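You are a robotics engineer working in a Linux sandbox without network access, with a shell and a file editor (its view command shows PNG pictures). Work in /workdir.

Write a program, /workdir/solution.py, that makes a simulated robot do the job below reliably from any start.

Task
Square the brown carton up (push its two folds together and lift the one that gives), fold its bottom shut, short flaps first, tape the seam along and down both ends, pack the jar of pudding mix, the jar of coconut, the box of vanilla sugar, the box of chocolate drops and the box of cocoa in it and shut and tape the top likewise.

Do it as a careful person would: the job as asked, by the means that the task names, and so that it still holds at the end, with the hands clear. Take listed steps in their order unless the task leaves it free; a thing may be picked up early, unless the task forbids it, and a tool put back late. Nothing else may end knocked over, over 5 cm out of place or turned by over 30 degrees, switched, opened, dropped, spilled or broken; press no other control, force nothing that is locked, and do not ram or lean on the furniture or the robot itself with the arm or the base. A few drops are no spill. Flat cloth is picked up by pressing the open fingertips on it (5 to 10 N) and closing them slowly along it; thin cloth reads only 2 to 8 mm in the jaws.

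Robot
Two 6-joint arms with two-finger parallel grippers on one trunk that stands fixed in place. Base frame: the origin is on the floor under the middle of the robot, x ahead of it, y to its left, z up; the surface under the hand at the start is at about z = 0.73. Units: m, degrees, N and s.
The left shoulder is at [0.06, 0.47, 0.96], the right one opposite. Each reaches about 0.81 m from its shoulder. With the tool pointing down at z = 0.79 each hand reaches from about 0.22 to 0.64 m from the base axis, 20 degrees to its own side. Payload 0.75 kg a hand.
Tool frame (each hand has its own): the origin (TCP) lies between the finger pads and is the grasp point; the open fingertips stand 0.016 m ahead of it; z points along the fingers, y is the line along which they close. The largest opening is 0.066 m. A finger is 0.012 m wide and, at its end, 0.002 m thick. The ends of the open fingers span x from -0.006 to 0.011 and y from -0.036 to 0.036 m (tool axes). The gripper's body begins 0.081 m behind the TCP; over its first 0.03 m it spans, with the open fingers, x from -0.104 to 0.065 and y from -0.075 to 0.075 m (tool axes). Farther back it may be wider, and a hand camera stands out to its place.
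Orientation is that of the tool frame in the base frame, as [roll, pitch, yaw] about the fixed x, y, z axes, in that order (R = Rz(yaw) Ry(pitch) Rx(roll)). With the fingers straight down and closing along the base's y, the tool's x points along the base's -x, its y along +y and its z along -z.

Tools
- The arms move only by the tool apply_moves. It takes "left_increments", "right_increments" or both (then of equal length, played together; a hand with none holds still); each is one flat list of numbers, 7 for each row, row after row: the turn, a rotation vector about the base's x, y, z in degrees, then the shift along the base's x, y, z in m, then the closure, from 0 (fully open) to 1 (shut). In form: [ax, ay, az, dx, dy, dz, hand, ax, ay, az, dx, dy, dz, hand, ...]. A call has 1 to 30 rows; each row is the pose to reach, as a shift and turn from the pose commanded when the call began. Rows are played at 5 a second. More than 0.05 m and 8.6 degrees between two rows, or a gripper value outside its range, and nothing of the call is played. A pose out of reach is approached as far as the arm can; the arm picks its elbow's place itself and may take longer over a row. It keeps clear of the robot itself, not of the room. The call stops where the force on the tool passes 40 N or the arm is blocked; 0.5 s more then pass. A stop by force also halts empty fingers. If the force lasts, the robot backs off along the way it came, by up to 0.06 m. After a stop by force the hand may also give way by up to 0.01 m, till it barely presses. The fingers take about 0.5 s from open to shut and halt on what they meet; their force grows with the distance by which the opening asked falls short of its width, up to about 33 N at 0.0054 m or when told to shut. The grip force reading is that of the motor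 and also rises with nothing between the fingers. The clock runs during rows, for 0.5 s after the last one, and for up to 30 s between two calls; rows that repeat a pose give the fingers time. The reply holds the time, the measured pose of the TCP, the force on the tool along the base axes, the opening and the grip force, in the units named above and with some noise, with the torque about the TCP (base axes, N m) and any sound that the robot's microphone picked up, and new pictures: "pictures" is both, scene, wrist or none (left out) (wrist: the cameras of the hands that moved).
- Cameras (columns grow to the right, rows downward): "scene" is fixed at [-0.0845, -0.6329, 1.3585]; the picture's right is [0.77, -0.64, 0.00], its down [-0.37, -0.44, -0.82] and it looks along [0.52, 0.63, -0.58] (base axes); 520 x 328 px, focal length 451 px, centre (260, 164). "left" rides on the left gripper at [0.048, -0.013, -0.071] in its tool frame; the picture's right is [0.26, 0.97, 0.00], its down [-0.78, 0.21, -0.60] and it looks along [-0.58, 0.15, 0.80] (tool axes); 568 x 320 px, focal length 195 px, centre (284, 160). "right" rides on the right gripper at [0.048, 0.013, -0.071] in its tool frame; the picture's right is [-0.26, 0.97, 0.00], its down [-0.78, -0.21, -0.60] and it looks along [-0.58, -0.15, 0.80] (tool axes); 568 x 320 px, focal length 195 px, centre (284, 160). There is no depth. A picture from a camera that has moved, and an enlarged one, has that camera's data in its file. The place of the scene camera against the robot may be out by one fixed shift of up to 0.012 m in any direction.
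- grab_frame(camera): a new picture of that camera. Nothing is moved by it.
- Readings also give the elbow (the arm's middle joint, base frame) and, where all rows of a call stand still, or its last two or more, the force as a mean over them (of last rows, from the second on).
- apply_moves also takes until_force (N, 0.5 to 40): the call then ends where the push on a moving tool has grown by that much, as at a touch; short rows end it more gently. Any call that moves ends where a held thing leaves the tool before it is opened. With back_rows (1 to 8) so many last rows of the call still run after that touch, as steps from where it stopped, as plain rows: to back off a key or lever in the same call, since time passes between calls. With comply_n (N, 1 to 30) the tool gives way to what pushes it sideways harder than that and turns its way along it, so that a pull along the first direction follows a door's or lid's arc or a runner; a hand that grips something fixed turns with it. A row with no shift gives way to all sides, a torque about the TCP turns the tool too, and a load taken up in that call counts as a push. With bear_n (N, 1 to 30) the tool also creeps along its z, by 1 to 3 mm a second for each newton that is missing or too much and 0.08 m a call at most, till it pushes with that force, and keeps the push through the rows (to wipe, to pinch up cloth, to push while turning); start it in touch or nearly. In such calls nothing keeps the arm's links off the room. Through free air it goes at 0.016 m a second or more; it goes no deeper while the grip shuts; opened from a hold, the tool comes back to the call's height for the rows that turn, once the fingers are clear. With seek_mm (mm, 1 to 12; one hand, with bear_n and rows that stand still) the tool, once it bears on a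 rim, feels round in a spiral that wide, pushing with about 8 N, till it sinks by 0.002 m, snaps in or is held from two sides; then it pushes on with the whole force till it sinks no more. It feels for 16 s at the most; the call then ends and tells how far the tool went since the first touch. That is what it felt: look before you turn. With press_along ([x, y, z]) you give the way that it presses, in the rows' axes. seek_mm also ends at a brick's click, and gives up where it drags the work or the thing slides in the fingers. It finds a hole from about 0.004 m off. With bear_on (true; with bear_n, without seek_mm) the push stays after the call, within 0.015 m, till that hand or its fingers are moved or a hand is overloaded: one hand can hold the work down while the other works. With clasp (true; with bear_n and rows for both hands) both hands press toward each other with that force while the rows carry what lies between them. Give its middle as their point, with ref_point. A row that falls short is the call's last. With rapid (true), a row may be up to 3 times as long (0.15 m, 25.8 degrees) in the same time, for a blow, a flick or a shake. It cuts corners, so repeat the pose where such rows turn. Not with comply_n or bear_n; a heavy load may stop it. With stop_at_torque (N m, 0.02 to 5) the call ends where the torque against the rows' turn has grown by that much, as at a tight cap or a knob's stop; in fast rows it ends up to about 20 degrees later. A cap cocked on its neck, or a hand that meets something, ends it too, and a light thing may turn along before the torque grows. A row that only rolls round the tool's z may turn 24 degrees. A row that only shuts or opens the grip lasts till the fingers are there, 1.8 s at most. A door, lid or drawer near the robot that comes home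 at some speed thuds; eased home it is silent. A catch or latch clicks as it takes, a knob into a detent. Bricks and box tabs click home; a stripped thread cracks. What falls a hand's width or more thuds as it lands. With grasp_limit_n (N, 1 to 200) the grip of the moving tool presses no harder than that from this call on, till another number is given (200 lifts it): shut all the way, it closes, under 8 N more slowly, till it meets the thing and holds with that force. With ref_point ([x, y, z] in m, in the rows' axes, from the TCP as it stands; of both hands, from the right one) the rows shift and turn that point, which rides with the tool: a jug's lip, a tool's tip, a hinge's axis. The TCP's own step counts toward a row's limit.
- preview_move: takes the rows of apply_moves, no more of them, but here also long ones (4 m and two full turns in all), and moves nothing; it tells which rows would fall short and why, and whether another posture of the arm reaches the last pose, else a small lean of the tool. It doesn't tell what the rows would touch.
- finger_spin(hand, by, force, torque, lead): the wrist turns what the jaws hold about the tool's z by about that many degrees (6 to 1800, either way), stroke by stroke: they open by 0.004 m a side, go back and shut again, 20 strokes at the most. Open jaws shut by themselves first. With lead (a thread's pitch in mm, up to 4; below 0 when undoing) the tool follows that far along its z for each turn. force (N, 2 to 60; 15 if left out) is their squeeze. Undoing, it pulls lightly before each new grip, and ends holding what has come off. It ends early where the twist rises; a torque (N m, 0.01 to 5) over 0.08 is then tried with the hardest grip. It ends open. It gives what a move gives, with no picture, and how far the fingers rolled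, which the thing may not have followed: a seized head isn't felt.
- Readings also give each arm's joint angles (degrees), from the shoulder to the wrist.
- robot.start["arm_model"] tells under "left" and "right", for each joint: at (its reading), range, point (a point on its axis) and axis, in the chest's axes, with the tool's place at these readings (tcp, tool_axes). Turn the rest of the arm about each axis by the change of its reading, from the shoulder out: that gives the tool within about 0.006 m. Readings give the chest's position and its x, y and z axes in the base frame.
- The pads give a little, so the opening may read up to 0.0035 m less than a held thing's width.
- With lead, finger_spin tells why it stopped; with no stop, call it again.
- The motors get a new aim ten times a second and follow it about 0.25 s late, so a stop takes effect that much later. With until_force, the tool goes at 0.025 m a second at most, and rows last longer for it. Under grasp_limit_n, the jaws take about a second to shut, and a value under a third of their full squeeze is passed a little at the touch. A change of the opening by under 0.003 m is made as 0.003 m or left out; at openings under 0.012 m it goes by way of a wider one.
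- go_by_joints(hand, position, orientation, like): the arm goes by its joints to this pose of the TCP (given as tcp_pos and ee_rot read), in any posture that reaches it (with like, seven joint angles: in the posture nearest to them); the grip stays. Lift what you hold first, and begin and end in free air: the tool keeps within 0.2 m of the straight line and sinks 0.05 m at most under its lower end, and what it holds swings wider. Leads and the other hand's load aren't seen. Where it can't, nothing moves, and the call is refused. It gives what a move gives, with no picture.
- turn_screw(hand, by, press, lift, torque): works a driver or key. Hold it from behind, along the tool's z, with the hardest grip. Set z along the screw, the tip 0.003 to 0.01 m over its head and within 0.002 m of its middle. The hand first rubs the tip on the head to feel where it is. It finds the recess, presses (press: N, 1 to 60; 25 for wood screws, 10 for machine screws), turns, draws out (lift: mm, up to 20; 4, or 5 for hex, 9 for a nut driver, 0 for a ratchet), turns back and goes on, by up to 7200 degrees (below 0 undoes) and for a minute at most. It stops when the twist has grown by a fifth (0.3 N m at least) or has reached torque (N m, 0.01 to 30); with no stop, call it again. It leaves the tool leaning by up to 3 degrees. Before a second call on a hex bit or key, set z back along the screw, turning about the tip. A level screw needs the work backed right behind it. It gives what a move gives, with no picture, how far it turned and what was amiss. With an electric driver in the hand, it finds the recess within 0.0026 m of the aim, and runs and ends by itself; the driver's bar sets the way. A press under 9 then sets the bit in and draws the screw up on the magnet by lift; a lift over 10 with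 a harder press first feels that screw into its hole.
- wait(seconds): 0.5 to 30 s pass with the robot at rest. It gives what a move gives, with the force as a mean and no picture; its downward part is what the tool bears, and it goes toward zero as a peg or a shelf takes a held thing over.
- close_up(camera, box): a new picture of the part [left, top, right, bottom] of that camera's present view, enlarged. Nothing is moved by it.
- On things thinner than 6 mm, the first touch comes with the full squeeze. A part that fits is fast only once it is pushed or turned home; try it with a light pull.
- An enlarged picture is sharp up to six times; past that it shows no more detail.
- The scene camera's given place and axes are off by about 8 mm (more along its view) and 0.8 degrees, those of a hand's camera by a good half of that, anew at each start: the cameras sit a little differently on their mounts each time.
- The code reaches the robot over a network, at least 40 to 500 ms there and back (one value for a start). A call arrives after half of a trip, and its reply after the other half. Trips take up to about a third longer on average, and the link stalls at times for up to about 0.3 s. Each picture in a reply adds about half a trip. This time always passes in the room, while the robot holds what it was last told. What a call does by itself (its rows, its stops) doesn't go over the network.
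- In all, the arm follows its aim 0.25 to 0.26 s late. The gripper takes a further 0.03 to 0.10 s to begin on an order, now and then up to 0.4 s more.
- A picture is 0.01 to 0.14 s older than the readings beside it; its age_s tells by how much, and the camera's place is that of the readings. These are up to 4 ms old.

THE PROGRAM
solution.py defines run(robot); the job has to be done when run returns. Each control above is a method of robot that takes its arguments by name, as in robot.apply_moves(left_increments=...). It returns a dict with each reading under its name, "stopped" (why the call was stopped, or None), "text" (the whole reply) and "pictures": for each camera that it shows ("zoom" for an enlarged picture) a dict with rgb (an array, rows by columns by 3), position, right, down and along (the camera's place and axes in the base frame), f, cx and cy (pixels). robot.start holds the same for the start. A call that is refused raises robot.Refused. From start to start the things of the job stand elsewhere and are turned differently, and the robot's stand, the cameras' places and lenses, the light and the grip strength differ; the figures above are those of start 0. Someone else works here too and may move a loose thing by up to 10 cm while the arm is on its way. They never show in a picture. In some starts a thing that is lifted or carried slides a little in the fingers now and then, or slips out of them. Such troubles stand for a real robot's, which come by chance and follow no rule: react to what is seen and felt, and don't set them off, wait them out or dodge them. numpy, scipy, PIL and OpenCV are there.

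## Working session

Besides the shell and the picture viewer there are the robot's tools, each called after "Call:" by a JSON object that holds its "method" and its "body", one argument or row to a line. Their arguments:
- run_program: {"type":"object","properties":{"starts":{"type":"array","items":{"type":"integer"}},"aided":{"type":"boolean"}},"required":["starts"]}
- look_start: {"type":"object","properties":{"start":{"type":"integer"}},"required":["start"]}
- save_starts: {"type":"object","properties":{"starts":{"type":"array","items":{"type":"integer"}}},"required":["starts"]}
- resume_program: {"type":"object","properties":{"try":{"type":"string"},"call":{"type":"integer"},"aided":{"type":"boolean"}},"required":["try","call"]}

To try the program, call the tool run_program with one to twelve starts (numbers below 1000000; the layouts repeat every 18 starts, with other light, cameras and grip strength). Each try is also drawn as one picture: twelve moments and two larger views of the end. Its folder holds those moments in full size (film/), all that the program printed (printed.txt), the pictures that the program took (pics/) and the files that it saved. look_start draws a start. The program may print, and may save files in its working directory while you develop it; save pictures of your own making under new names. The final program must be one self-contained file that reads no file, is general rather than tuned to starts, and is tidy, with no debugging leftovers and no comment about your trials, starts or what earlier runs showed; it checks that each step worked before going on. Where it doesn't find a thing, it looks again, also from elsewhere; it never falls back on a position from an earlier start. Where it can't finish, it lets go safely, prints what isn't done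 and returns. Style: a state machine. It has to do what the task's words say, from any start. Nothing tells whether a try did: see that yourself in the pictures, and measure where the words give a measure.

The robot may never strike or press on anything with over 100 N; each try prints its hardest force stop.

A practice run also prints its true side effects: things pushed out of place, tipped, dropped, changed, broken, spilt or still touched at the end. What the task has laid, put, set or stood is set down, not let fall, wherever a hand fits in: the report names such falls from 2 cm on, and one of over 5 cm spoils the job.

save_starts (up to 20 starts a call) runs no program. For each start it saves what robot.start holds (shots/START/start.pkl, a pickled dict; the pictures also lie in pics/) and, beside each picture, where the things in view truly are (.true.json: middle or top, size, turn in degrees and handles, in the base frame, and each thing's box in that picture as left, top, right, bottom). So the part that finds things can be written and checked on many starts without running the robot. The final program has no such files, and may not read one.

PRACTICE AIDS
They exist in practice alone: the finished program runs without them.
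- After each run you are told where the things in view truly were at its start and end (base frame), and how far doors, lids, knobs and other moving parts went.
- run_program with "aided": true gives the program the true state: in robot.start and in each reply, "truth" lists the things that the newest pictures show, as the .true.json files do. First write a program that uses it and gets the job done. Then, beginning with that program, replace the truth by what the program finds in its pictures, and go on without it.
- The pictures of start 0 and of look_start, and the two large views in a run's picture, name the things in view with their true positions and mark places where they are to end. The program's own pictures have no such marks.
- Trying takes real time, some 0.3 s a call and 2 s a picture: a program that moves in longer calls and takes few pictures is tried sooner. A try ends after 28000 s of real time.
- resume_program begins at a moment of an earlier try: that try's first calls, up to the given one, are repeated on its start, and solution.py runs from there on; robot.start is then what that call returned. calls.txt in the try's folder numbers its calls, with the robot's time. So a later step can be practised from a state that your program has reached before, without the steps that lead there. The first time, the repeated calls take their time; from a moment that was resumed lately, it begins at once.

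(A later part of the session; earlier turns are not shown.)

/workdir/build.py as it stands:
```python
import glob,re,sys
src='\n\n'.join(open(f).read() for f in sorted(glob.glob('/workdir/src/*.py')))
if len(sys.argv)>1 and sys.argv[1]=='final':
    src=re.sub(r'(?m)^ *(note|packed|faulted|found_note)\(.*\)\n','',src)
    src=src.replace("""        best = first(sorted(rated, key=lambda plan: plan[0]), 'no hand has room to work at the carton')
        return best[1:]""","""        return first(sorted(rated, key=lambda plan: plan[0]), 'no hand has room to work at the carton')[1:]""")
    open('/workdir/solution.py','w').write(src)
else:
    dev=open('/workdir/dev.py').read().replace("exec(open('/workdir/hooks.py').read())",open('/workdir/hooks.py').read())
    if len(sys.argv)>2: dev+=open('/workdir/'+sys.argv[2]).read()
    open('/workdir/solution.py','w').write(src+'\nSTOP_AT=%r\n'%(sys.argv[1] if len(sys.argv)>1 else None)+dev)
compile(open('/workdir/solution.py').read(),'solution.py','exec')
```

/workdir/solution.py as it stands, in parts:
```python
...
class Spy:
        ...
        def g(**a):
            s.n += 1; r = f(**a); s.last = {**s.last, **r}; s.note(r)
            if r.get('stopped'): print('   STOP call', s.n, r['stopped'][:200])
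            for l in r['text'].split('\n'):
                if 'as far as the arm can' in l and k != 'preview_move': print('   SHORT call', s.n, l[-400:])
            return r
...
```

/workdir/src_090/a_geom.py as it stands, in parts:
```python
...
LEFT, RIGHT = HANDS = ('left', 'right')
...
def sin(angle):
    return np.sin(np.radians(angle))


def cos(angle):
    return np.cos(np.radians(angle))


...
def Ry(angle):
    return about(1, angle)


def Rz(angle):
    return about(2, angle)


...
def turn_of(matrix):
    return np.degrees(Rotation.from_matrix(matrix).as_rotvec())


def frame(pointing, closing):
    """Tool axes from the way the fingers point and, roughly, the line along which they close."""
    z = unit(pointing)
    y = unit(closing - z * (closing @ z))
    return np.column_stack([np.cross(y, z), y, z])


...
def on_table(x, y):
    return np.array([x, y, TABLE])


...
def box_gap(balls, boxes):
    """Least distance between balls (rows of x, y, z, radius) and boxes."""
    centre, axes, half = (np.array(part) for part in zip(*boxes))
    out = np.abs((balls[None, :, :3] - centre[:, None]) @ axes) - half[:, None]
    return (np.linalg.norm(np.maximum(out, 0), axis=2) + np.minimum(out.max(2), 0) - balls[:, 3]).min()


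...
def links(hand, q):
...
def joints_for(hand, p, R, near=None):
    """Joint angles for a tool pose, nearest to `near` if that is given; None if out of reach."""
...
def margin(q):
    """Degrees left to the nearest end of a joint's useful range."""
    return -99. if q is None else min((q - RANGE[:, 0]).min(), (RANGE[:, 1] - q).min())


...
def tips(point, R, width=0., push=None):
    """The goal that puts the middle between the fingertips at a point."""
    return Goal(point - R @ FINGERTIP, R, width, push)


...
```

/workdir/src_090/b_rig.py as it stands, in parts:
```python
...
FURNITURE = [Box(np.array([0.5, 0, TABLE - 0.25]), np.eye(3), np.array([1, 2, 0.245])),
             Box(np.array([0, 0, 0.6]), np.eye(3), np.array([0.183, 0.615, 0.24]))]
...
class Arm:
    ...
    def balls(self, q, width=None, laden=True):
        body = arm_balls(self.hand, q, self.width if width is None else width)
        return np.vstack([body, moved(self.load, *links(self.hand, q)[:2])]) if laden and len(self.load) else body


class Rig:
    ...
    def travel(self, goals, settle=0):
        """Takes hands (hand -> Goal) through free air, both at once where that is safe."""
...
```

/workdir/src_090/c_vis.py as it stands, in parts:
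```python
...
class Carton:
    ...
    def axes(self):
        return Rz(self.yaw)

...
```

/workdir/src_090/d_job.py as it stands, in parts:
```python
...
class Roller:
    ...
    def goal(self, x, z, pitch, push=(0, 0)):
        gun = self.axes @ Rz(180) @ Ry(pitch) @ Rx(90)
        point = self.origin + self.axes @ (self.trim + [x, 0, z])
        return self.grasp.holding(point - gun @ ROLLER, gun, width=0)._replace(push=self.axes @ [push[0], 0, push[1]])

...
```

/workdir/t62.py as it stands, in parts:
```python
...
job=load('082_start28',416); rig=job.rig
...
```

View /workdir/runs/090_start109/film.png

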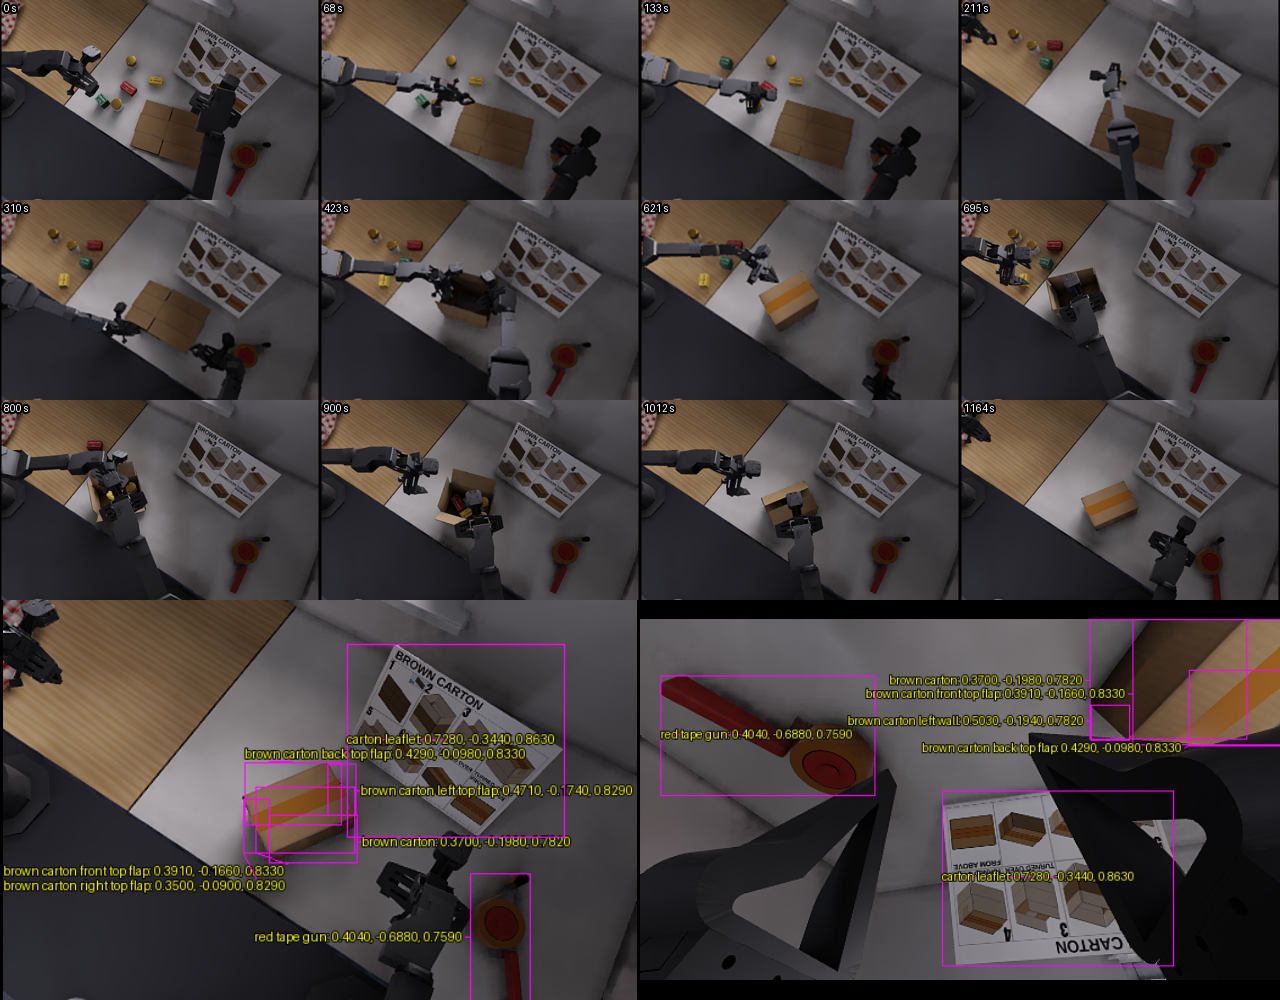

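Call:
{"method": "run_program", "body": {
  "starts": [118],
  "aided": true
}}

```text
start 118: the program ran to its end; ended at 312 s after 165 calls; force stops 0; side effects: none; picture: runs/091_start118/film.png
truly, at the start (base frame, m): jar of pudding mix middle [0.298, 0.097, 0.763], turned -29.0 degrees; brown carton inside top [0.277, -0.145, 0.808], turned -74.0 degrees; jar of coconut middle [0.477, 0.241, 0.763], turned 162.0 degrees; box of vanilla sugar middle [0.518, 0.142, 0.748], turned 174.0 degrees; box of chocolate drops middle [0.368, 0.21, 0.749], turned 81.0 degrees; box of cocoa middle [0.458, 0.059, 0.761], turned 12.0 degrees; brown carton left wall middle [0.31, -0.1, 0.738], turned to 2.0 degrees (shut 90.0, open 0.0); brown carton left top flap middle [0.392, -0.077, 0.738], turned to 0.0 degrees (shut 90.0, open 0.0); brown carton front top flap middle [0.405, -0.11, 0.732], turned to 0.0 degrees (shut 90.0, open 0.0); brown carton left bottom flap middle [0.228, -0.122, 0.738], turned to 0.0 degrees (shut 90.0, open 0.0); brown carton front bottom flap middle [0.234, -0.157, 0.732], turned to 0.0 degrees (shut 90.0, open 0.0); brown carton back wall middle [0.36, -0.278, 0.741], turned to 178.0 degrees (shut 90.0, open 0.0); brown carton back top flap middle [0.445, -0.254, 0.741], turned to 0.0 degrees (shut 90.0, open 0.0); brown carton back bottom flap middle [0.274, -0.302, 0.741], turned to 0.0 degrees (shut 90.0, open 0.0); red tape gun middle [0.426, -0.463, 0.759], turned 10.0 degrees
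truly, at the end (base frame, m): brown carton middle [0.422, -0.055, 0.732], turned -91.0 degrees; jar of pudding mix middle [0.318, 0.3, 0.763], turned -4.0 degrees; brown carton inside top [0.378, -0.054, 0.809], turned -91.0 degrees; box of vanilla sugar middle [0.58, 0.396, 0.748], turned -158.0 degrees; box of chocolate drops middle [0.478, 0.356, 0.749], turned 106.0 degrees; brown carton back bottom flap middle [0.331, -0.199, 0.771], turned to 0.0 degrees (shut 90.0, open 0.0); brown carton left bottom flap middle [0.338, -0.016, 0.754], turned to -0.5 degrees (shut 90.0, open 0.0); brown carton back wall middle [0.42, -0.201, 0.771], turned to 166.3 degrees (shut 90.0, open 0.0); brown carton left wall middle [0.423, -0.017, 0.753], turned to 13.7 degrees (shut 90.0, open 0.0); brown carton front bottom flap middle [0.334, -0.053, 0.732], turned to -0.2 degrees (shut 90.0, open 0.0); brown carton left top flap middle [0.508, -0.019, 0.754], turned to -0.6 degrees (shut 90.0, open 0.0); brown carton back top flap middle [0.508, -0.202, 0.771], turned to 0.0 degrees (shut 90.0, open 0.0); brown carton front top flap middle [0.511, -0.057, 0.733], turned to 1.3 degrees (shut 90.0, open 0.0); red tape gun middle [0.426, -0.463, 0.759], turned 10.0 degrees; carton leaflet middle [0.76, -0.147, 0.863], turned -88.0 degrees
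truly, parts that move: brown carton left wall turns from 90 (shut) to 0 (open) degrees: 2 at the start, 2 to 41.3 on the way, 13.7 at the end; brown carton left top flap turns from 90 (shut) to 0 (open) degrees: 0 at the start, -0.6 to 0 on the way, -0.6 at the end; brown carton front top flap turns from 90 (shut) to 0 (open) degrees: 0 at the start, 0 to 1.8 on the way, 1.3 at the end; brown carton left bottom flap turns from 90 (shut) to 0 (open) degrees: 0 at the start, -6.2 to 0.2 on the way, -0.5 at the end; brown carton front bottom flap turns from 90 (shut) to 0 (open) degrees: 0 at the start, -4.4 to 0.2 on the way, -0.2 at the end; brown carton back wall turns from 90 (shut) to 0 (open) degrees: 178 at the start, 138.8 to 178 on the way, 166.3 at the end; brown carton back top flap turns from 90 (shut) to 0 (open) degrees: 0 at the start, 0 to 0 on the way, 0 at the end; brown carton back bottom flap turns from 90 (shut) to 0 (open) degrees: 0 at the start, -3.2 to 0 on the way, 0 at the end
```

```bash
cd /workdir && sed -n 1,70p runs/091_start118/log.txt | cut -c1-330 | grep -v "sees\|grip\|== clear"
```

```text
== survey call 1 t 1 real 1 cpu 1
calibration quality 0.79 L [-2.  -0.2  0.3  3.4  1.6  1.9] [-4.  3.  5.] R [ 0.3  0.4 -0.2 -0.1 -2.1 -1.5] [ 4.  3. -2.]
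== tell_jars call 40 t 96 real 115 cpu 11
   jars #48 [62.06  0.32] |  | lag [-1.  1. -1.] [ 0. -2. -1.] F 14 1
   jars right: [np.True_, np.True_]
   mix [-1.  4.] 0.0; coconut [-9.  6.] 0.0; sugar [-1.  5.] 1.6; drops [3. 0.] -0.6; cocoa [-0.  4.] 2.3; gun [9. 4.] 0.8
   leaflet [ 0.668 -0.149] 3 None edge 0.124 [ 0.43  -0.059  0.   ] [  0.41  -0.13 150.  ] [  0.37    0.028 140.   ]
   finds #84 jar of coconut (54, 54, 66) 1.00 [0.389 0.262] -1; (66, 54, 54) -0.08 [0.468 0.247] 1 | true [0.393, 0.259, 0.763] 159.0 0
== position call 127 t 241 real 268 cpu 16
   measured #131 lying q 0.73/1 [ 0.325 -0.134] [16.  2.] err [ 5.4 -0.6  0.5] w=2.0
   slid #138 11.0 |  | lag [-3.  2. -2.] [-3. -1. -1.] F 7 26
== position call 140 t 267 real 296 cpu 17
   measured #144 lying q 0.73/1 [ 0.424 -0.06 ] [1. 2.] err [3.9 2.6 0.4] w=2.0
== pry call 145 t 274 real 303 cpu 17
   over #150 [-130.8   -4.9    6.2] -0.3 |  | lag [-1.  0.  0.] [ 1. -1.  2.] F 16 24
   pin #153 [-119.8   -3.7    2.2] | w=2.0 at [ 0.423 -0.062 -0.637  0.113] | lag [ 0.  1. -1.] [ 1. -1.  1.] F 26 10
   lifted #155 | bB=-3.2 fB=-4.3 fT=1.3 lT=-0.6 rB=6.4 w=40.9 at [ 0.426 -0.044  0.475 16.022] | lag [-1.  0. -1.] [-1. -1. -2.] F 25 14
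== judge_opening call 160 t 305 real 335 cpu 17
   measured #164 lying q 0.74/1 [ 0.428 -0.052] [-1. 13.] err [5.1 1.3 0.5] fT=1.3 lB=-0.5 lT=-0.6 w=13.7
== END squeeze call 165 t 312 real 342 cpu 17
```

```bash
cd /workdir && cp exp.py exp_drop.py && cat > exp.py <<'EOF'

def experiment(job):
    rig, carton = job.rig, job.carton
    v = carton.axes[:, 1]
    def aim(hand, goal):
        q = joints_for(hand, goal.p, goal.R)
        if q is None: return None, None
        a = links(hand, q - rig.arm[hand].zero); return a, q
    def pin(x0, y0, yaw, az, dip, lean, z):
        A = Rz(yaw); v = A[:, 1]
        R = Rz(az) @ frame(-v * cos(dip) - Z * sin(dip), v) @ Ry(-lean)
        return tips(on_table(x0, y0) + A @ [-0.134, -0.005, z] + R[:, 0] * 0.005, R, 0)
    rig.travel({LEFT: pin(0.44, -0.06, 0, 22, 48, 6, 0.08)})
    arm = rig.arm[LEFT]
    for y0 in (-0.06, -0.1, -0.15):
      for az, dip, lean in ((22, 48, 6), (22, 52, 7), (22, 56, 8), (12, 48, 10), (5, 48, 13)):
        rows = []; info = []
        xs = np.arange(0.46, 0.365, -0.005)
        for x0 in xs:
            a, q = aim(LEFT, pin(x0, y0, 0, az, dip, lean, -0.003))
            if a is None: break
            rows += [*turn_of(a.R @ arm.sent[1].T), *(a.p - arm.sent[0]), 1.]
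            info.append((x0, margin(q), box_gap(arm.balls(q - arm.zero, 0), FURNITURE[1:]), box_gap(arm.balls(q, 0), FURNITURE[1:])))
        if not rows: continue
        r = rig.robot.preview_move(left_increments=[float(x) for x in rows])
        m = re.findall(r'row (\d+)[^;]*; short by ([\d.]+) m and ([\d.]+)', r['text'])
        print(y0, az, dip, 'n', len(info), r['text'][:260].replace('\n', ' '))
        if m: print('     first', np.round(info[int(m[0][0]) - 1], 3), m[:3])
    job.state = None
EOF
python build.py None exp.py
```

```text
(no output)
```

Call:
{"method": "resume_program", "body": {
  "try": "091_start118",
  "call": 145,
  "aided": true
}}

```text
start 118: the program ran to its end; ended at 284 s after 17 calls; force stops 0; side effects: none; picture: runs/092_start118/film.png
truly, at the start (base frame, m): jar of pudding mix middle [0.298, 0.097, 0.763], turned -29.0 degrees; brown carton inside top [0.277, -0.145, 0.808], turned -74.0 degrees; jar of coconut middle [0.477, 0.241, 0.763], turned 162.0 degrees; box of vanilla sugar middle [0.518, 0.142, 0.748], turned 174.0 degrees; box of chocolate drops middle [0.368, 0.21, 0.749], turned 81.0 degrees; box of cocoa middle [0.458, 0.059, 0.761], turned 12.0 degrees; brown carton left wall middle [0.31, -0.1, 0.738], turned to 2.0 degrees (shut 90.0, open 0.0); brown carton left top flap middle [0.392, -0.077, 0.738], turned to 0.0 degrees (shut 90.0, open 0.0); brown carton front top flap middle [0.405, -0.11, 0.732], turned to 0.0 degrees (shut 90.0, open 0.0); brown carton left bottom flap middle [0.228, -0.122, 0.738], turned to 0.0 degrees (shut 90.0, open 0.0); brown carton front bottom flap middle [0.234, -0.157, 0.732], turned to 0.0 degrees (shut 90.0, open 0.0); brown carton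 back wall middle [0.36, -0.278, 0.741], turned to 178.0 degrees (shut 90.0, open 0.0); brown carton back top flap middle [0.445, -0.254, 0.741], turned to 0.0 degrees (shut 90.0, open 0.0); brown carton back bottom flap middle [0.274, -0.302, 0.741], turned to 0.0 degrees (shut 90.0, open 0.0); red tape gun middle [0.426, -0.463, 0.759], turned 10.0 degrees
truly, at the end (base frame, m): jar of pudding mix middle [0.318, 0.3, 0.763], turned -4.0 degrees; brown carton inside top [0.375, -0.063, 0.808], turned -90.0 degrees; jar of coconut middle [0.482, 0.497, 0.763], turned -164.0 degrees; box of vanilla sugar middle [0.58, 0.396, 0.748], turned -158.0 degrees; box of chocolate drops middle [0.478, 0.356, 0.749], turned 106.0 degrees; brown carton front bottom flap middle [0.331, -0.063, 0.732], turned to 0.2 degrees (shut 90.0, open 0.0); brown carton left bottom flap middle [0.335, -0.028, 0.738], turned to 0.0 degrees (shut 90.0, open 0.0); brown carton left wall middle [0.42, -0.027, 0.738], turned to 2.0 degrees (shut 90.0, open 0.0); brown carton back bottom flap middle [0.332, -0.213, 0.741], turned to 0.0 degrees (shut 90.0, open 0.0); brown carton back wall middle [0.421, -0.212, 0.741], turned to 178.0 degrees (shut 90.0, open 0.0); brown carton left top flap middle [0.504, -0.027, 0.738], turned to 0.0 degrees (shut 90.0, open 0.0); brown carton front top flap middle [0.509, -0.062, 0.732], turned to 0.1 degrees (shut 90.0, open 0.0); brown carton back top flap middle [0.51, -0.212, 0.741], turned to 0.0 degrees (shut 90.0, open 0.0); red tape gun middle [0.426, -0.463, 0.759], turned 10.0 degrees; carton leaflet middle [0.76, -0.147, 0.863], turned -88.0 degrees
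truly, parts that move: brown carton left wall turns from 90 (shut) to 0 (open) degrees: 2 at the start, 2 to 2 on the way, 2 at the end; brown carton left top flap turns from 90 (shut) to 0 (open) degrees: 0 at the start, 0 to 0 on the way, 0 at the end; brown carton front top flap turns from 90 (shut) to 0 (open) degrees: 0 at the start, 0 to 0.1 on the way, 0.1 at the end; brown carton left bottom flap turns from 90 (shut) to 0 (open) degrees: 0 at the start, 0 to 0 on the way, 0 at the end; brown carton front bottom flap turns from 90 (shut) to 0 (open) degrees: 0 at the start, 0 to 0.2 on the way, 0.2 at the end; brown carton back wall turns from 90 (shut) to 0 (open) degrees: 178 at the start, 178 to 178 on the way, 178 at the end; brown carton back top flap turns from 90 (shut) to 0 (open) degrees: 0 at the start, 0 to 0 on the way, 0 at the end; brown carton back bottom flap turns from 90 (shut) to 0 (open) degrees: 0 at the start, 0 to 0 on the way, 0 at the end
```

```bash
cd /workdir && cut -c1-300 runs/092_start118/log.txt | head -40
```

```text
checkpoint distance [0.088 4.092] clock 273.8
-0.06 22 48 n 20 left hand would fall short: row 2, 3, 4, 5, 6, 7, 8, 9, 10, 11, 12, 13, 14, 15, 16, 17, 18, 19, 20 (row 2: joint 6 at its end (1 is at the shoulder); short by 0.007 m and 1.0 degrees; no clear posture reaches the last pose from here)
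     first [ 0.455 22.608  0.016  0.037] [('2', '0.007', '1.0')]
-0.06 22 52 n 20 left hand would fall short: row 9, 10, 11, 12, 13, 14, 15, 16, 17, 18, 19, 20 (row 9: the arm would meet the robot's body; short by 0.006 m and 0.0 degrees; no clear posture reaches the last pose from here)
     first [ 0.42   7.159 -0.018  0.002] [('9', '0.006', '0.0')]
-0.06 22 56 n 20 left hand would fall short: row 9, 10, 11, 12, 13, 14, 15, 16, 17, 18, 19, 20 (row 9: the arm would meet the robot's body; short by 0.003 m and 0.0 degrees; no clear posture reaches the last pose from here)
     first [ 0.42  23.72  -0.015  0.003] [('9', '0.003', '0.0')]
-0.06 12 48 n 20 left hand would fall short: row 1, 2, 3, 4, 5, 6, 7, 8, 9, 10, 11, 12, 13, 14, 15, 16, 17, 18, 19, 20 (row 1: joint 6 at its end (1 is at the shoulder); short by 0.013 m and 1.0 degrees; no clear posture reaches the last pose from here)
     first [0.46  2.091 0.027 0.045] [('1', '0.013', '1.0')]
-0.06 5 48 n 20 left hand would fall short: row 1, 2, 9, 10, 11, 12, 13, 14, 15, 16, 17, 18, 19, 20 (row 1: joint 6 at its end (1 is at the shoulder); short by 0.037 m and 5.0 degrees; no clear posture reaches the last pose from here)
     first [ 0.46  16.06   0.031  0.047] [('1', '0.037', '5.0')]
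-0.1 22 48 n 20 left hand would fall short: row 9, 10, 11, 12, 13, 14, 15, 16, 17, 18, 19, 20 (row 9: the arm would meet the robot's body; short by 0.008 m and 0.0 degrees; no clear posture reaches the last pose from here)
     first [ 0.42   3.324 -0.019  0.002] [('9', '0.008', '0.0')]
-0.1 22 52 n 20 left hand would fall short: row 9, 10, 11, 12, 13, 14, 15, 16, 17, 18, 19, 20 (row 9: the arm would meet the robot's body; short by 0.005 m and 0.0 degrees; no clear posture reaches the last pose from here)
     first [ 0.42  19.133 -0.017  0.002] [('9', '0.005', '0.0')]
-0.1 22 56 n 20 left hand would fall short: row 10, 11, 12, 13, 14, 15, 16, 17, 18, 19, 20 (row 10: the arm would meet the robot's body; short by 0.008 m and 0.0 degrees; no clear posture reaches the last pose from here)
     first [ 0.415 18.611 -0.02  -0.002] [('10', '0.008', '0.0')]
-0.1 12 48 n 20 left hand would fall short: row 9, 10, 11, 12, 13, 14, 15, 16, 17, 18, 19, 20 (row 9: the arm would meet the robot's body; short by 0.008 m and 0.0 degrees; no clear posture reaches the last pose from here)
     first [ 0.42  -2.198 -0.016  0.005] [('9', '0.008', '0.0')]
-0.1 5 48 n 20 left hand would fall short: row 3, 9, 10, 11, 12, 13, 14, 15, 16, 17, 18, 19, 20 (row 3: joint 6 at its end (1 is at the shoulder); short by 0.01 m and 1.0 degrees; no clear posture reaches the last pose from here)
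     first [ 0.45  18.37   0.018  0.037] [('3', '0.01', '1.0')]
-0.15 22 48 n 20 left hand would fall short: row 9, 10, 11, 12, 13, 14, 15, 16, 17, 18, 19, 20 (row 9: the arm would meet the robot's body; short by 0.007 m and 0.0 degrees; no clear posture reaches the last pose from here)
     first [ 0.42  12.289 -0.019  0.002] [('9', '0.007', '0.0')]
-0.15 22 52 n 20 left hand would fall short: row 9, 10, 11, 12, 13, 14, 15, 16, 17, 18, 19, 20 (row 9: the arm would meet the robot's body; short by 0.005 m and 0.0 degrees; no clear posture reaches the last pose from here)
     first [ 0.42  11.319 -0.017  0.002] [('9', '0.005', '0.0')]
-0.15 22 56 n 20 left hand would fall short: row 10, 11, 12, 13, 14, 15, 16, 17, 18, 19, 20 (row 10: the arm would meet the robot's body; short by 0.008 m and 0.0 degrees; no clear posture reaches the last pose from here)
     first [ 0.415 10.125 -0.02  -0.002] [('10', '0.008', '0.0')]
-0.15 12 48 n 20 left hand would fall short: row 9, 10, 11, 12, 13, 14, 15, 16, 17, 18, 19, 20 (row 9: the arm would meet the robot's body; short by 0.007 m and 0.0 degrees; no clear posture reaches the last pose from here)
     first [ 0.42  12.769 -0.014  0.005] [('9', '0.007', '0.0')]
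-0.15 5 48 n 20 left hand would fall short: row 9, 10, 11, 12, 13, 14, 15, 16, 17, 18, 19, 20 (row 9: the arm would meet the robot's body; short by 0.005 m and 0.0 degrees; no clear posture reaches the last pose from here)
     first [ 0.42  13.01  -0.012  0.007] [('9', '0.005', '0.0')]
== END None call 162 t 284 real 23 cpu 1
```

```bash
cd /workdir && for f in runs/08[29]_*/log.txt; do n=$(echo $f | sed 's/.*start\([0-9]*\).*/\1/'); echo "$((n%18)) $n $(grep -h 'calibration q' $f | cut -c25-36) $(grep -h '  leaflet' $f | sed 's/(array.*edge/edge/' | cut -c1-120) pries $(grep -c '== pry' $f)"; done | sort -n
```

```text
0 36  L [-0.1 -0.    leaflet [ 0.659 -0.189] 0 edge 0.236 [ 0.43  -0.131  0.   ] [  0.41  -0.13 150.  ] [  0.37    0.028 140.   ] pries 1
1 19  L [ 0.   0.    leaflet [ 0.642 -0.335] -8 edge 0.188 [ 0.43 -0.15  0.  ] [  0.41  -0.15 150.  ] [  0.37    0.028 140.   ] pries 1
2 38  L [-1.8 -0.    leaflet [ 0.714 -0.144] -1 edge 0.132 [ 0.43 -0.08  0.  ] [  0.41  -0.13 150.  ] [  0.37    0.028 140.   ] pries 2
3 21  L [ 0.8  0.    leaflet [ 0.541 -0.25 ] -3 edge 0.132 [ 0.4  -0.15  0.  ] [  0.4   -0.15 150.  ] [  0.37    0.028 140.   ] pries 1
4 40 L [-0.2  0.2    leaflet [ 0.6   -0.296] 1 edge 0.18 [ 0.43 -0.15  0.  ] [  0.41  -0.13 150.  ] [  0.37    0.028 140.   ] pries 1
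5 41  L [ 0.2  0.    leaflet [ 0.621 -0.137] -7 edge 0.236 [ 0.43  -0.109  0.   ] [  0.41  -0.13 150.  ] [  0.37    0.028 140.   ] pries 2
6 24  L [-0.8  0.    leaflet [ 0.744 -0.168] 6 None edge 0.236 [ 0.43  -0.091  0.   ] [  0.41  -0.13 150.  ] [  0.37    0.028 140.   ] pries 1
6 42  L [-0.9 -0.    leaflet [ 0.748 -0.169] 5 None edge 0.236 [ 0.43  -0.091  0.   ] [  0.41  -0.13 150.  ] [  0.37    0.028 140.   ] pries 1
7 25 L [-0.5 -0.4    leaflet [ 0.767 -0.22 ] -13 None edge 0.244 [ 0.43 -0.15  0.  ] [  0.41  -0.15 150.  ] [  0.374   0.031 140.   ] pries 1
7 43  L [-0.4 -0.    leaflet [ 0.76  -0.217] -13 edge 0.244 [ 0.43 -0.15  0.  ] [  0.41  -0.13 150.  ] [  0.374   0.031 140.   ] pries 1
8 44  L [ 1.3  0.    leaflet [ 0.736 -0.19 ] -13 None edge 0.236 [ 0.43  -0.135  0.   ] [  0.41  -0.13 150.  ] [  0.37    0.028 140.   ] pries 1
9 27  L [ 0.6  0.    leaflet [ 0.735 -0.125] 3 edge 0.232 [ 0.43  -0.096  0.   ] [  0.41  -0.13 150.  ] [  0.37    0.028 140.   ] pries 1
10 28  L [-1.8 -0.    leaflet [ 0.667 -0.15 ] 3 None edge 0.132 [ 0.43 -0.06  0.  ] [  0.41  -0.13 150.  ] [  0.37    0.028 140.   ] pries 1
10 46  L [-1.9 -0.    leaflet [ 0.666 -0.147] 2 edge 0.188 [ 0.43  -0.058  0.   ] [  0.41  -0.13 150.  ] [  0.37    0.028 140.   ] pries 3
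11 29  L [-1.  -0.    leaflet [ 0.655 -0.196] 1 edge 0.232 [ 0.43  -0.131  0.   ] [  0.41   -0.131 150.   ] [  0.37    0.028 140.   ] pries 1
12 30  L [ 1.1  0.    leaflet [ 0.7   -0.204] -17 None edge 0.184 [ 0.43 -0.15  0.  ] [  0.41  -0.15 150.  ] [  0.37    0.028 140.   ] pries 1
12 48  L [ 1.   0.    leaflet [ 0.689 -0.198] -12 edge 0.184 [ 0.43 -0.15  0.  ] [  0.41  -0.13 150.  ] [  0.37    0.028 140.   ] pries 1
13 31  L [ 0.1  0.    leaflet [ 0.76  -0.223] 13 None edge 0.24 [ 0.43 -0.15  0.  ] [  0.41  -0.15 150.  ] [  0.37    0.028 140.   ] pries 1
13 49  L [ 0.1  0.    leaflet [ 0.765 -0.226] 14 None edge 0.24 [ 0.43 -0.15  0.  ] [  0.41  -0.13 150.  ] [  0.37    0.028 140.   ] pries 1
14 32  L [ 1.1  0.    leaflet [ 0.604 -0.341] 1 edge 0.18 [ 0.43 -0.15  0.  ] [  0.41  -0.15 150.  ] [  0.37    0.028 140.   ] pries 1
15 51  L [-0.9 -0.    leaflet [ 0.705 -0.134] -12 edge 0.236 [ 0.43 -0.15  0.  ] [  0.41  -0.13 150.  ] [  0.37    0.028 140.   ] pries 1
16 34  L [-0.3  0.    leaflet [ 0.719 -0.108] 16 edge 0.244 [ 0.43  -0.131  0.   ] [  0.41   -0.131 150.   ] [  0.374   0.031 140.   ] pries 1
17 35  L [ 0.1 -0.    leaflet [ 0.674 -0.127] 8 edge 0.132 [ 0.43 -0.15  0.  ] [  0.41  -0.15 150.  ] [  0.37    0.028 140.   ] pries 1
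17 53  L [ 0.2  0.    leaflet [ 0.682 -0.13 ] 5 edge 0.232 [ 0.43 -0.15  0.  ] [  0.41  -0.13 150.  ] [  0.37    0.028 140.   ] pries 1
```

```bash
cd /workdir && cat > t76.py <<'EOF'
import solution as S
from solution import *
def pin(x0, y0, yaw, az, dip, lean, z):
    A = Rz(yaw); v = A[:, 1]
    R = Rz(az) @ frame(-v * cos(dip) - Z * sin(dip), v) @ Ry(-lean)
    return tips(on_table(x0, y0) + A @ [-0.134, -0.005, z] + R[:, 0] * 0.005, R, 0)
for y0 in (-0.04,-0.06,-0.1,-0.15):
  for x0 in (0.41,0.43,0.45):
    print(y0,x0,*[ (lambda g: np.round(joints_for(LEFT,g.p,g.R)[2:]))(pin(x0,y0,0,22,d,l,z)) for d,l in ((48,6),(52,7),(56,8)) for z in (0.05,0)])
EOF
python t76.py
```

```text
-0.04 0.41 [ 105. -104.    8. -164.] [ 103. -136.   11. -132.] [102. -60.  10. 152.] [ 100.  -96.    9. -171.] [ 98. -40.  15. 131.] [ 97. -59.  11. 151.]
-0.04 0.43 [ 103. -101.    6. -169.] [ 101. -140.    9. -130.] [100. -52.   9. 142.] [  99.  -91.    7. -178.] [ 96. -34.  15. 124.] [ 95. -52.  11. 142.]
-0.04 0.45 [ 101.  -92.    4. -180.] [  99. -144.    7. -127.] [ 98. -41.   9. 129.] [ 96. -82.   6. 170.] [ 94. -28.  15. 116.] [ 93. -43.  10. 131.]
-0.06 0.41 [100. -84.   8. 176.] [  98. -121.   10. -146.] [ 96. -50.  12. 142.] [ 95. -77.  10. 170.] [ 93. -35.  18. 127.] [ 92. -49.  14. 141.]
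-0.06 0.43 [ 98. -76.   7. 167.] [  96. -122.    8. -148.] [ 95. -43.  12. 133.] [ 93. -70.   8. 161.] [ 91. -31.  18. 121.] [ 90. -43.  13. 133.]
-0.06 0.45 [ 96. -63.   6. 151.] [  94. -121.    6. -150.] [ 92. -34.  11. 123.] [ 91. -59.   7. 148.] [ 89. -26.  18. 114.] [ 88. -36.  13. 125.]
-0.1 0.41 [ 89. -54.  11. 147.] [ 87. -81.   9. 174.] [ 85. -37.  17. 130.] [ 84. -50.  13. 143.] [ 81. -28.  24. 121.] [ 80. -36.  19. 129.]
-0.1 0.43 [ 87. -46.  11. 137.] [ 85. -73.   8. 165.] [ 83. -32.  17. 123.] [ 82. -43.  13. 135.] [ 79. -25.  24. 116.] [ 78. -31.  19. 123.]
-0.1 0.45 [ 85. -36.  11. 126.] [ 83. -61.   7. 151.] [ 81. -26.  17. 116.] [ 80. -36.  13. 126.] [ 77. -22.  24. 111.] [ 76. -27.  20. 116.]
-0.15 0.41 [ 73. -35.  18. 128.] [ 71. -44.  15. 138.] [ 68. -27.  25. 120.] [ 67. -32.  21. 126.] [ 63. -22.  33. 115.] [ 62. -26.  28. 119.]
-0.15 0.43 [ 71. -29.  18. 121.] [ 69. -38.  15. 130.] [ 66. -23.  26. 115.] [ 65. -28.  21. 120.] [ 61. -20.  33. 111.] [ 59. -23.  29. 114.]
-0.15 0.45 [ 68. -24.  19. 115.] [ 66. -31.  15. 122.] [ 63. -20.  26. 110.] [ 62. -24.  22. 114.] [ 58. -18.  34. 107.] [ 56. -20.  30. 110.]
```

```bash
cd /workdir && grep -H "left the tool\|slipped" runs/08*/log.txt runs/09*/printed.txt | grep -v "STOP call" | cut -c1-170 | head -40; cat runs/090_start109/printed.txt | cut -c1-200; for f in runs/090_*/printed.txt; do echo "$f: $(cat $f | cut -c1-80 | tr '\n' '|')"; done | cut -c1-260
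```

```text
runs/082_start24/log.txt:pack: stopped in row 9 (left hand): the held thing left the tool; the commanded pose is now the measured one
runs/082_start34/log.txt:pack: stopped in row 5 (left hand): the held thing left the tool; the commanded pose is now the measured one
runs/082_start35/log.txt:pack: stopped in row 5 (left hand): the held thing left the tool; the commanded pose is now the measured one
runs/086_start58/log.txt:retrieve: stopped in row 3 (left hand): the held thing left the tool; the commanded pose is now the measured one
runs/087_start28/log.txt:pack: the jar of pudding mix has slipped from the fingers
runs/088_start28/log.txt:pack: the jar of pudding mix has slipped from the fingers
runs/088_start28/log.txt:pack: the jar of coconut has slipped from the fingers
runs/089_start43/log.txt:pack: stopped in row 5 (left hand): the held thing left the tool; the commanded pose is now the measured one
runs/090_start108/printed.txt:pack: stopped in row 8 (left hand): the held thing left the tool; the commanded pose is now the measured one
runs/090_start109/printed.txt:stow_gun: stopped in row 30 (right hand): the held thing left the tool; the commanded pose is now the measured one
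runs/090_start121/printed.txt:pack: stopped in row 5 (left hand): the held thing left the tool; the commanded pose is now the measured one
stow_gun: stopped in row 30 (right hand): the held thing left the tool; the commanded pose is now the measured one
recover: the right hand finds no place to look from
stow_gun: the tape gun cannot be grasped
stow_gun: the tape gun cannot be grasped
stow_gun: the tape gun cannot be grasped
stow_gun: the tape gun cannot be grasped
stow_gun: the tape gun cannot be grasped
Not done: taping the top
runs/090_start108/printed.txt: pack: stopped in row 8 (left hand): the held thing left the tool; the commanded |The carton is packed, shut and taped.|
runs/090_start109/printed.txt: stow_gun: stopped in row 30 (right hand): the held thing left the tool; the comm|recover: the right hand finds no place to look from|stow_gun: the tape gun cannot be grasped|stow_gun: the tape gun cannot be grasped|stow_gun: the 
runs/090_start110/printed.txt: The carton is packed, shut and taped.|
runs/090_start111/printed.txt: The carton is packed, shut and taped.|
runs/090_start113/printed.txt: The carton is packed, shut and taped.|
runs/090_start115/printed.txt: The carton is packed, shut and taped.|
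runs/090_start117/printed.txt: clear: the box of vanilla sugar is not in the fingers|The carton is packed, shut and taped.|
runs/090_start118/printed.txt: pry: a pose was out of reach|pry: a pose was out of reach|pry: a pose was out of reach|pry: a pose was out of reach|pry: a pose was out of reach|pry: a pose was out of reach|Not done: squaring the carton up, shutting the bottom, 
runs/090_start119/printed.txt: clear: the box of chocolate drops is not in the fingers|The carton is packed, shut and taped.|
runs/090_start121/printed.txt: pack: stopped in row 5 (left hand): the held thing left the tool; the commanded |The carton is packed, shut and taped.|
runs/090_start122/printed.txt: The carton is packed, shut and taped.|
runs/090_start124/printed.txt: The carton is packed, shut and taped.|
```

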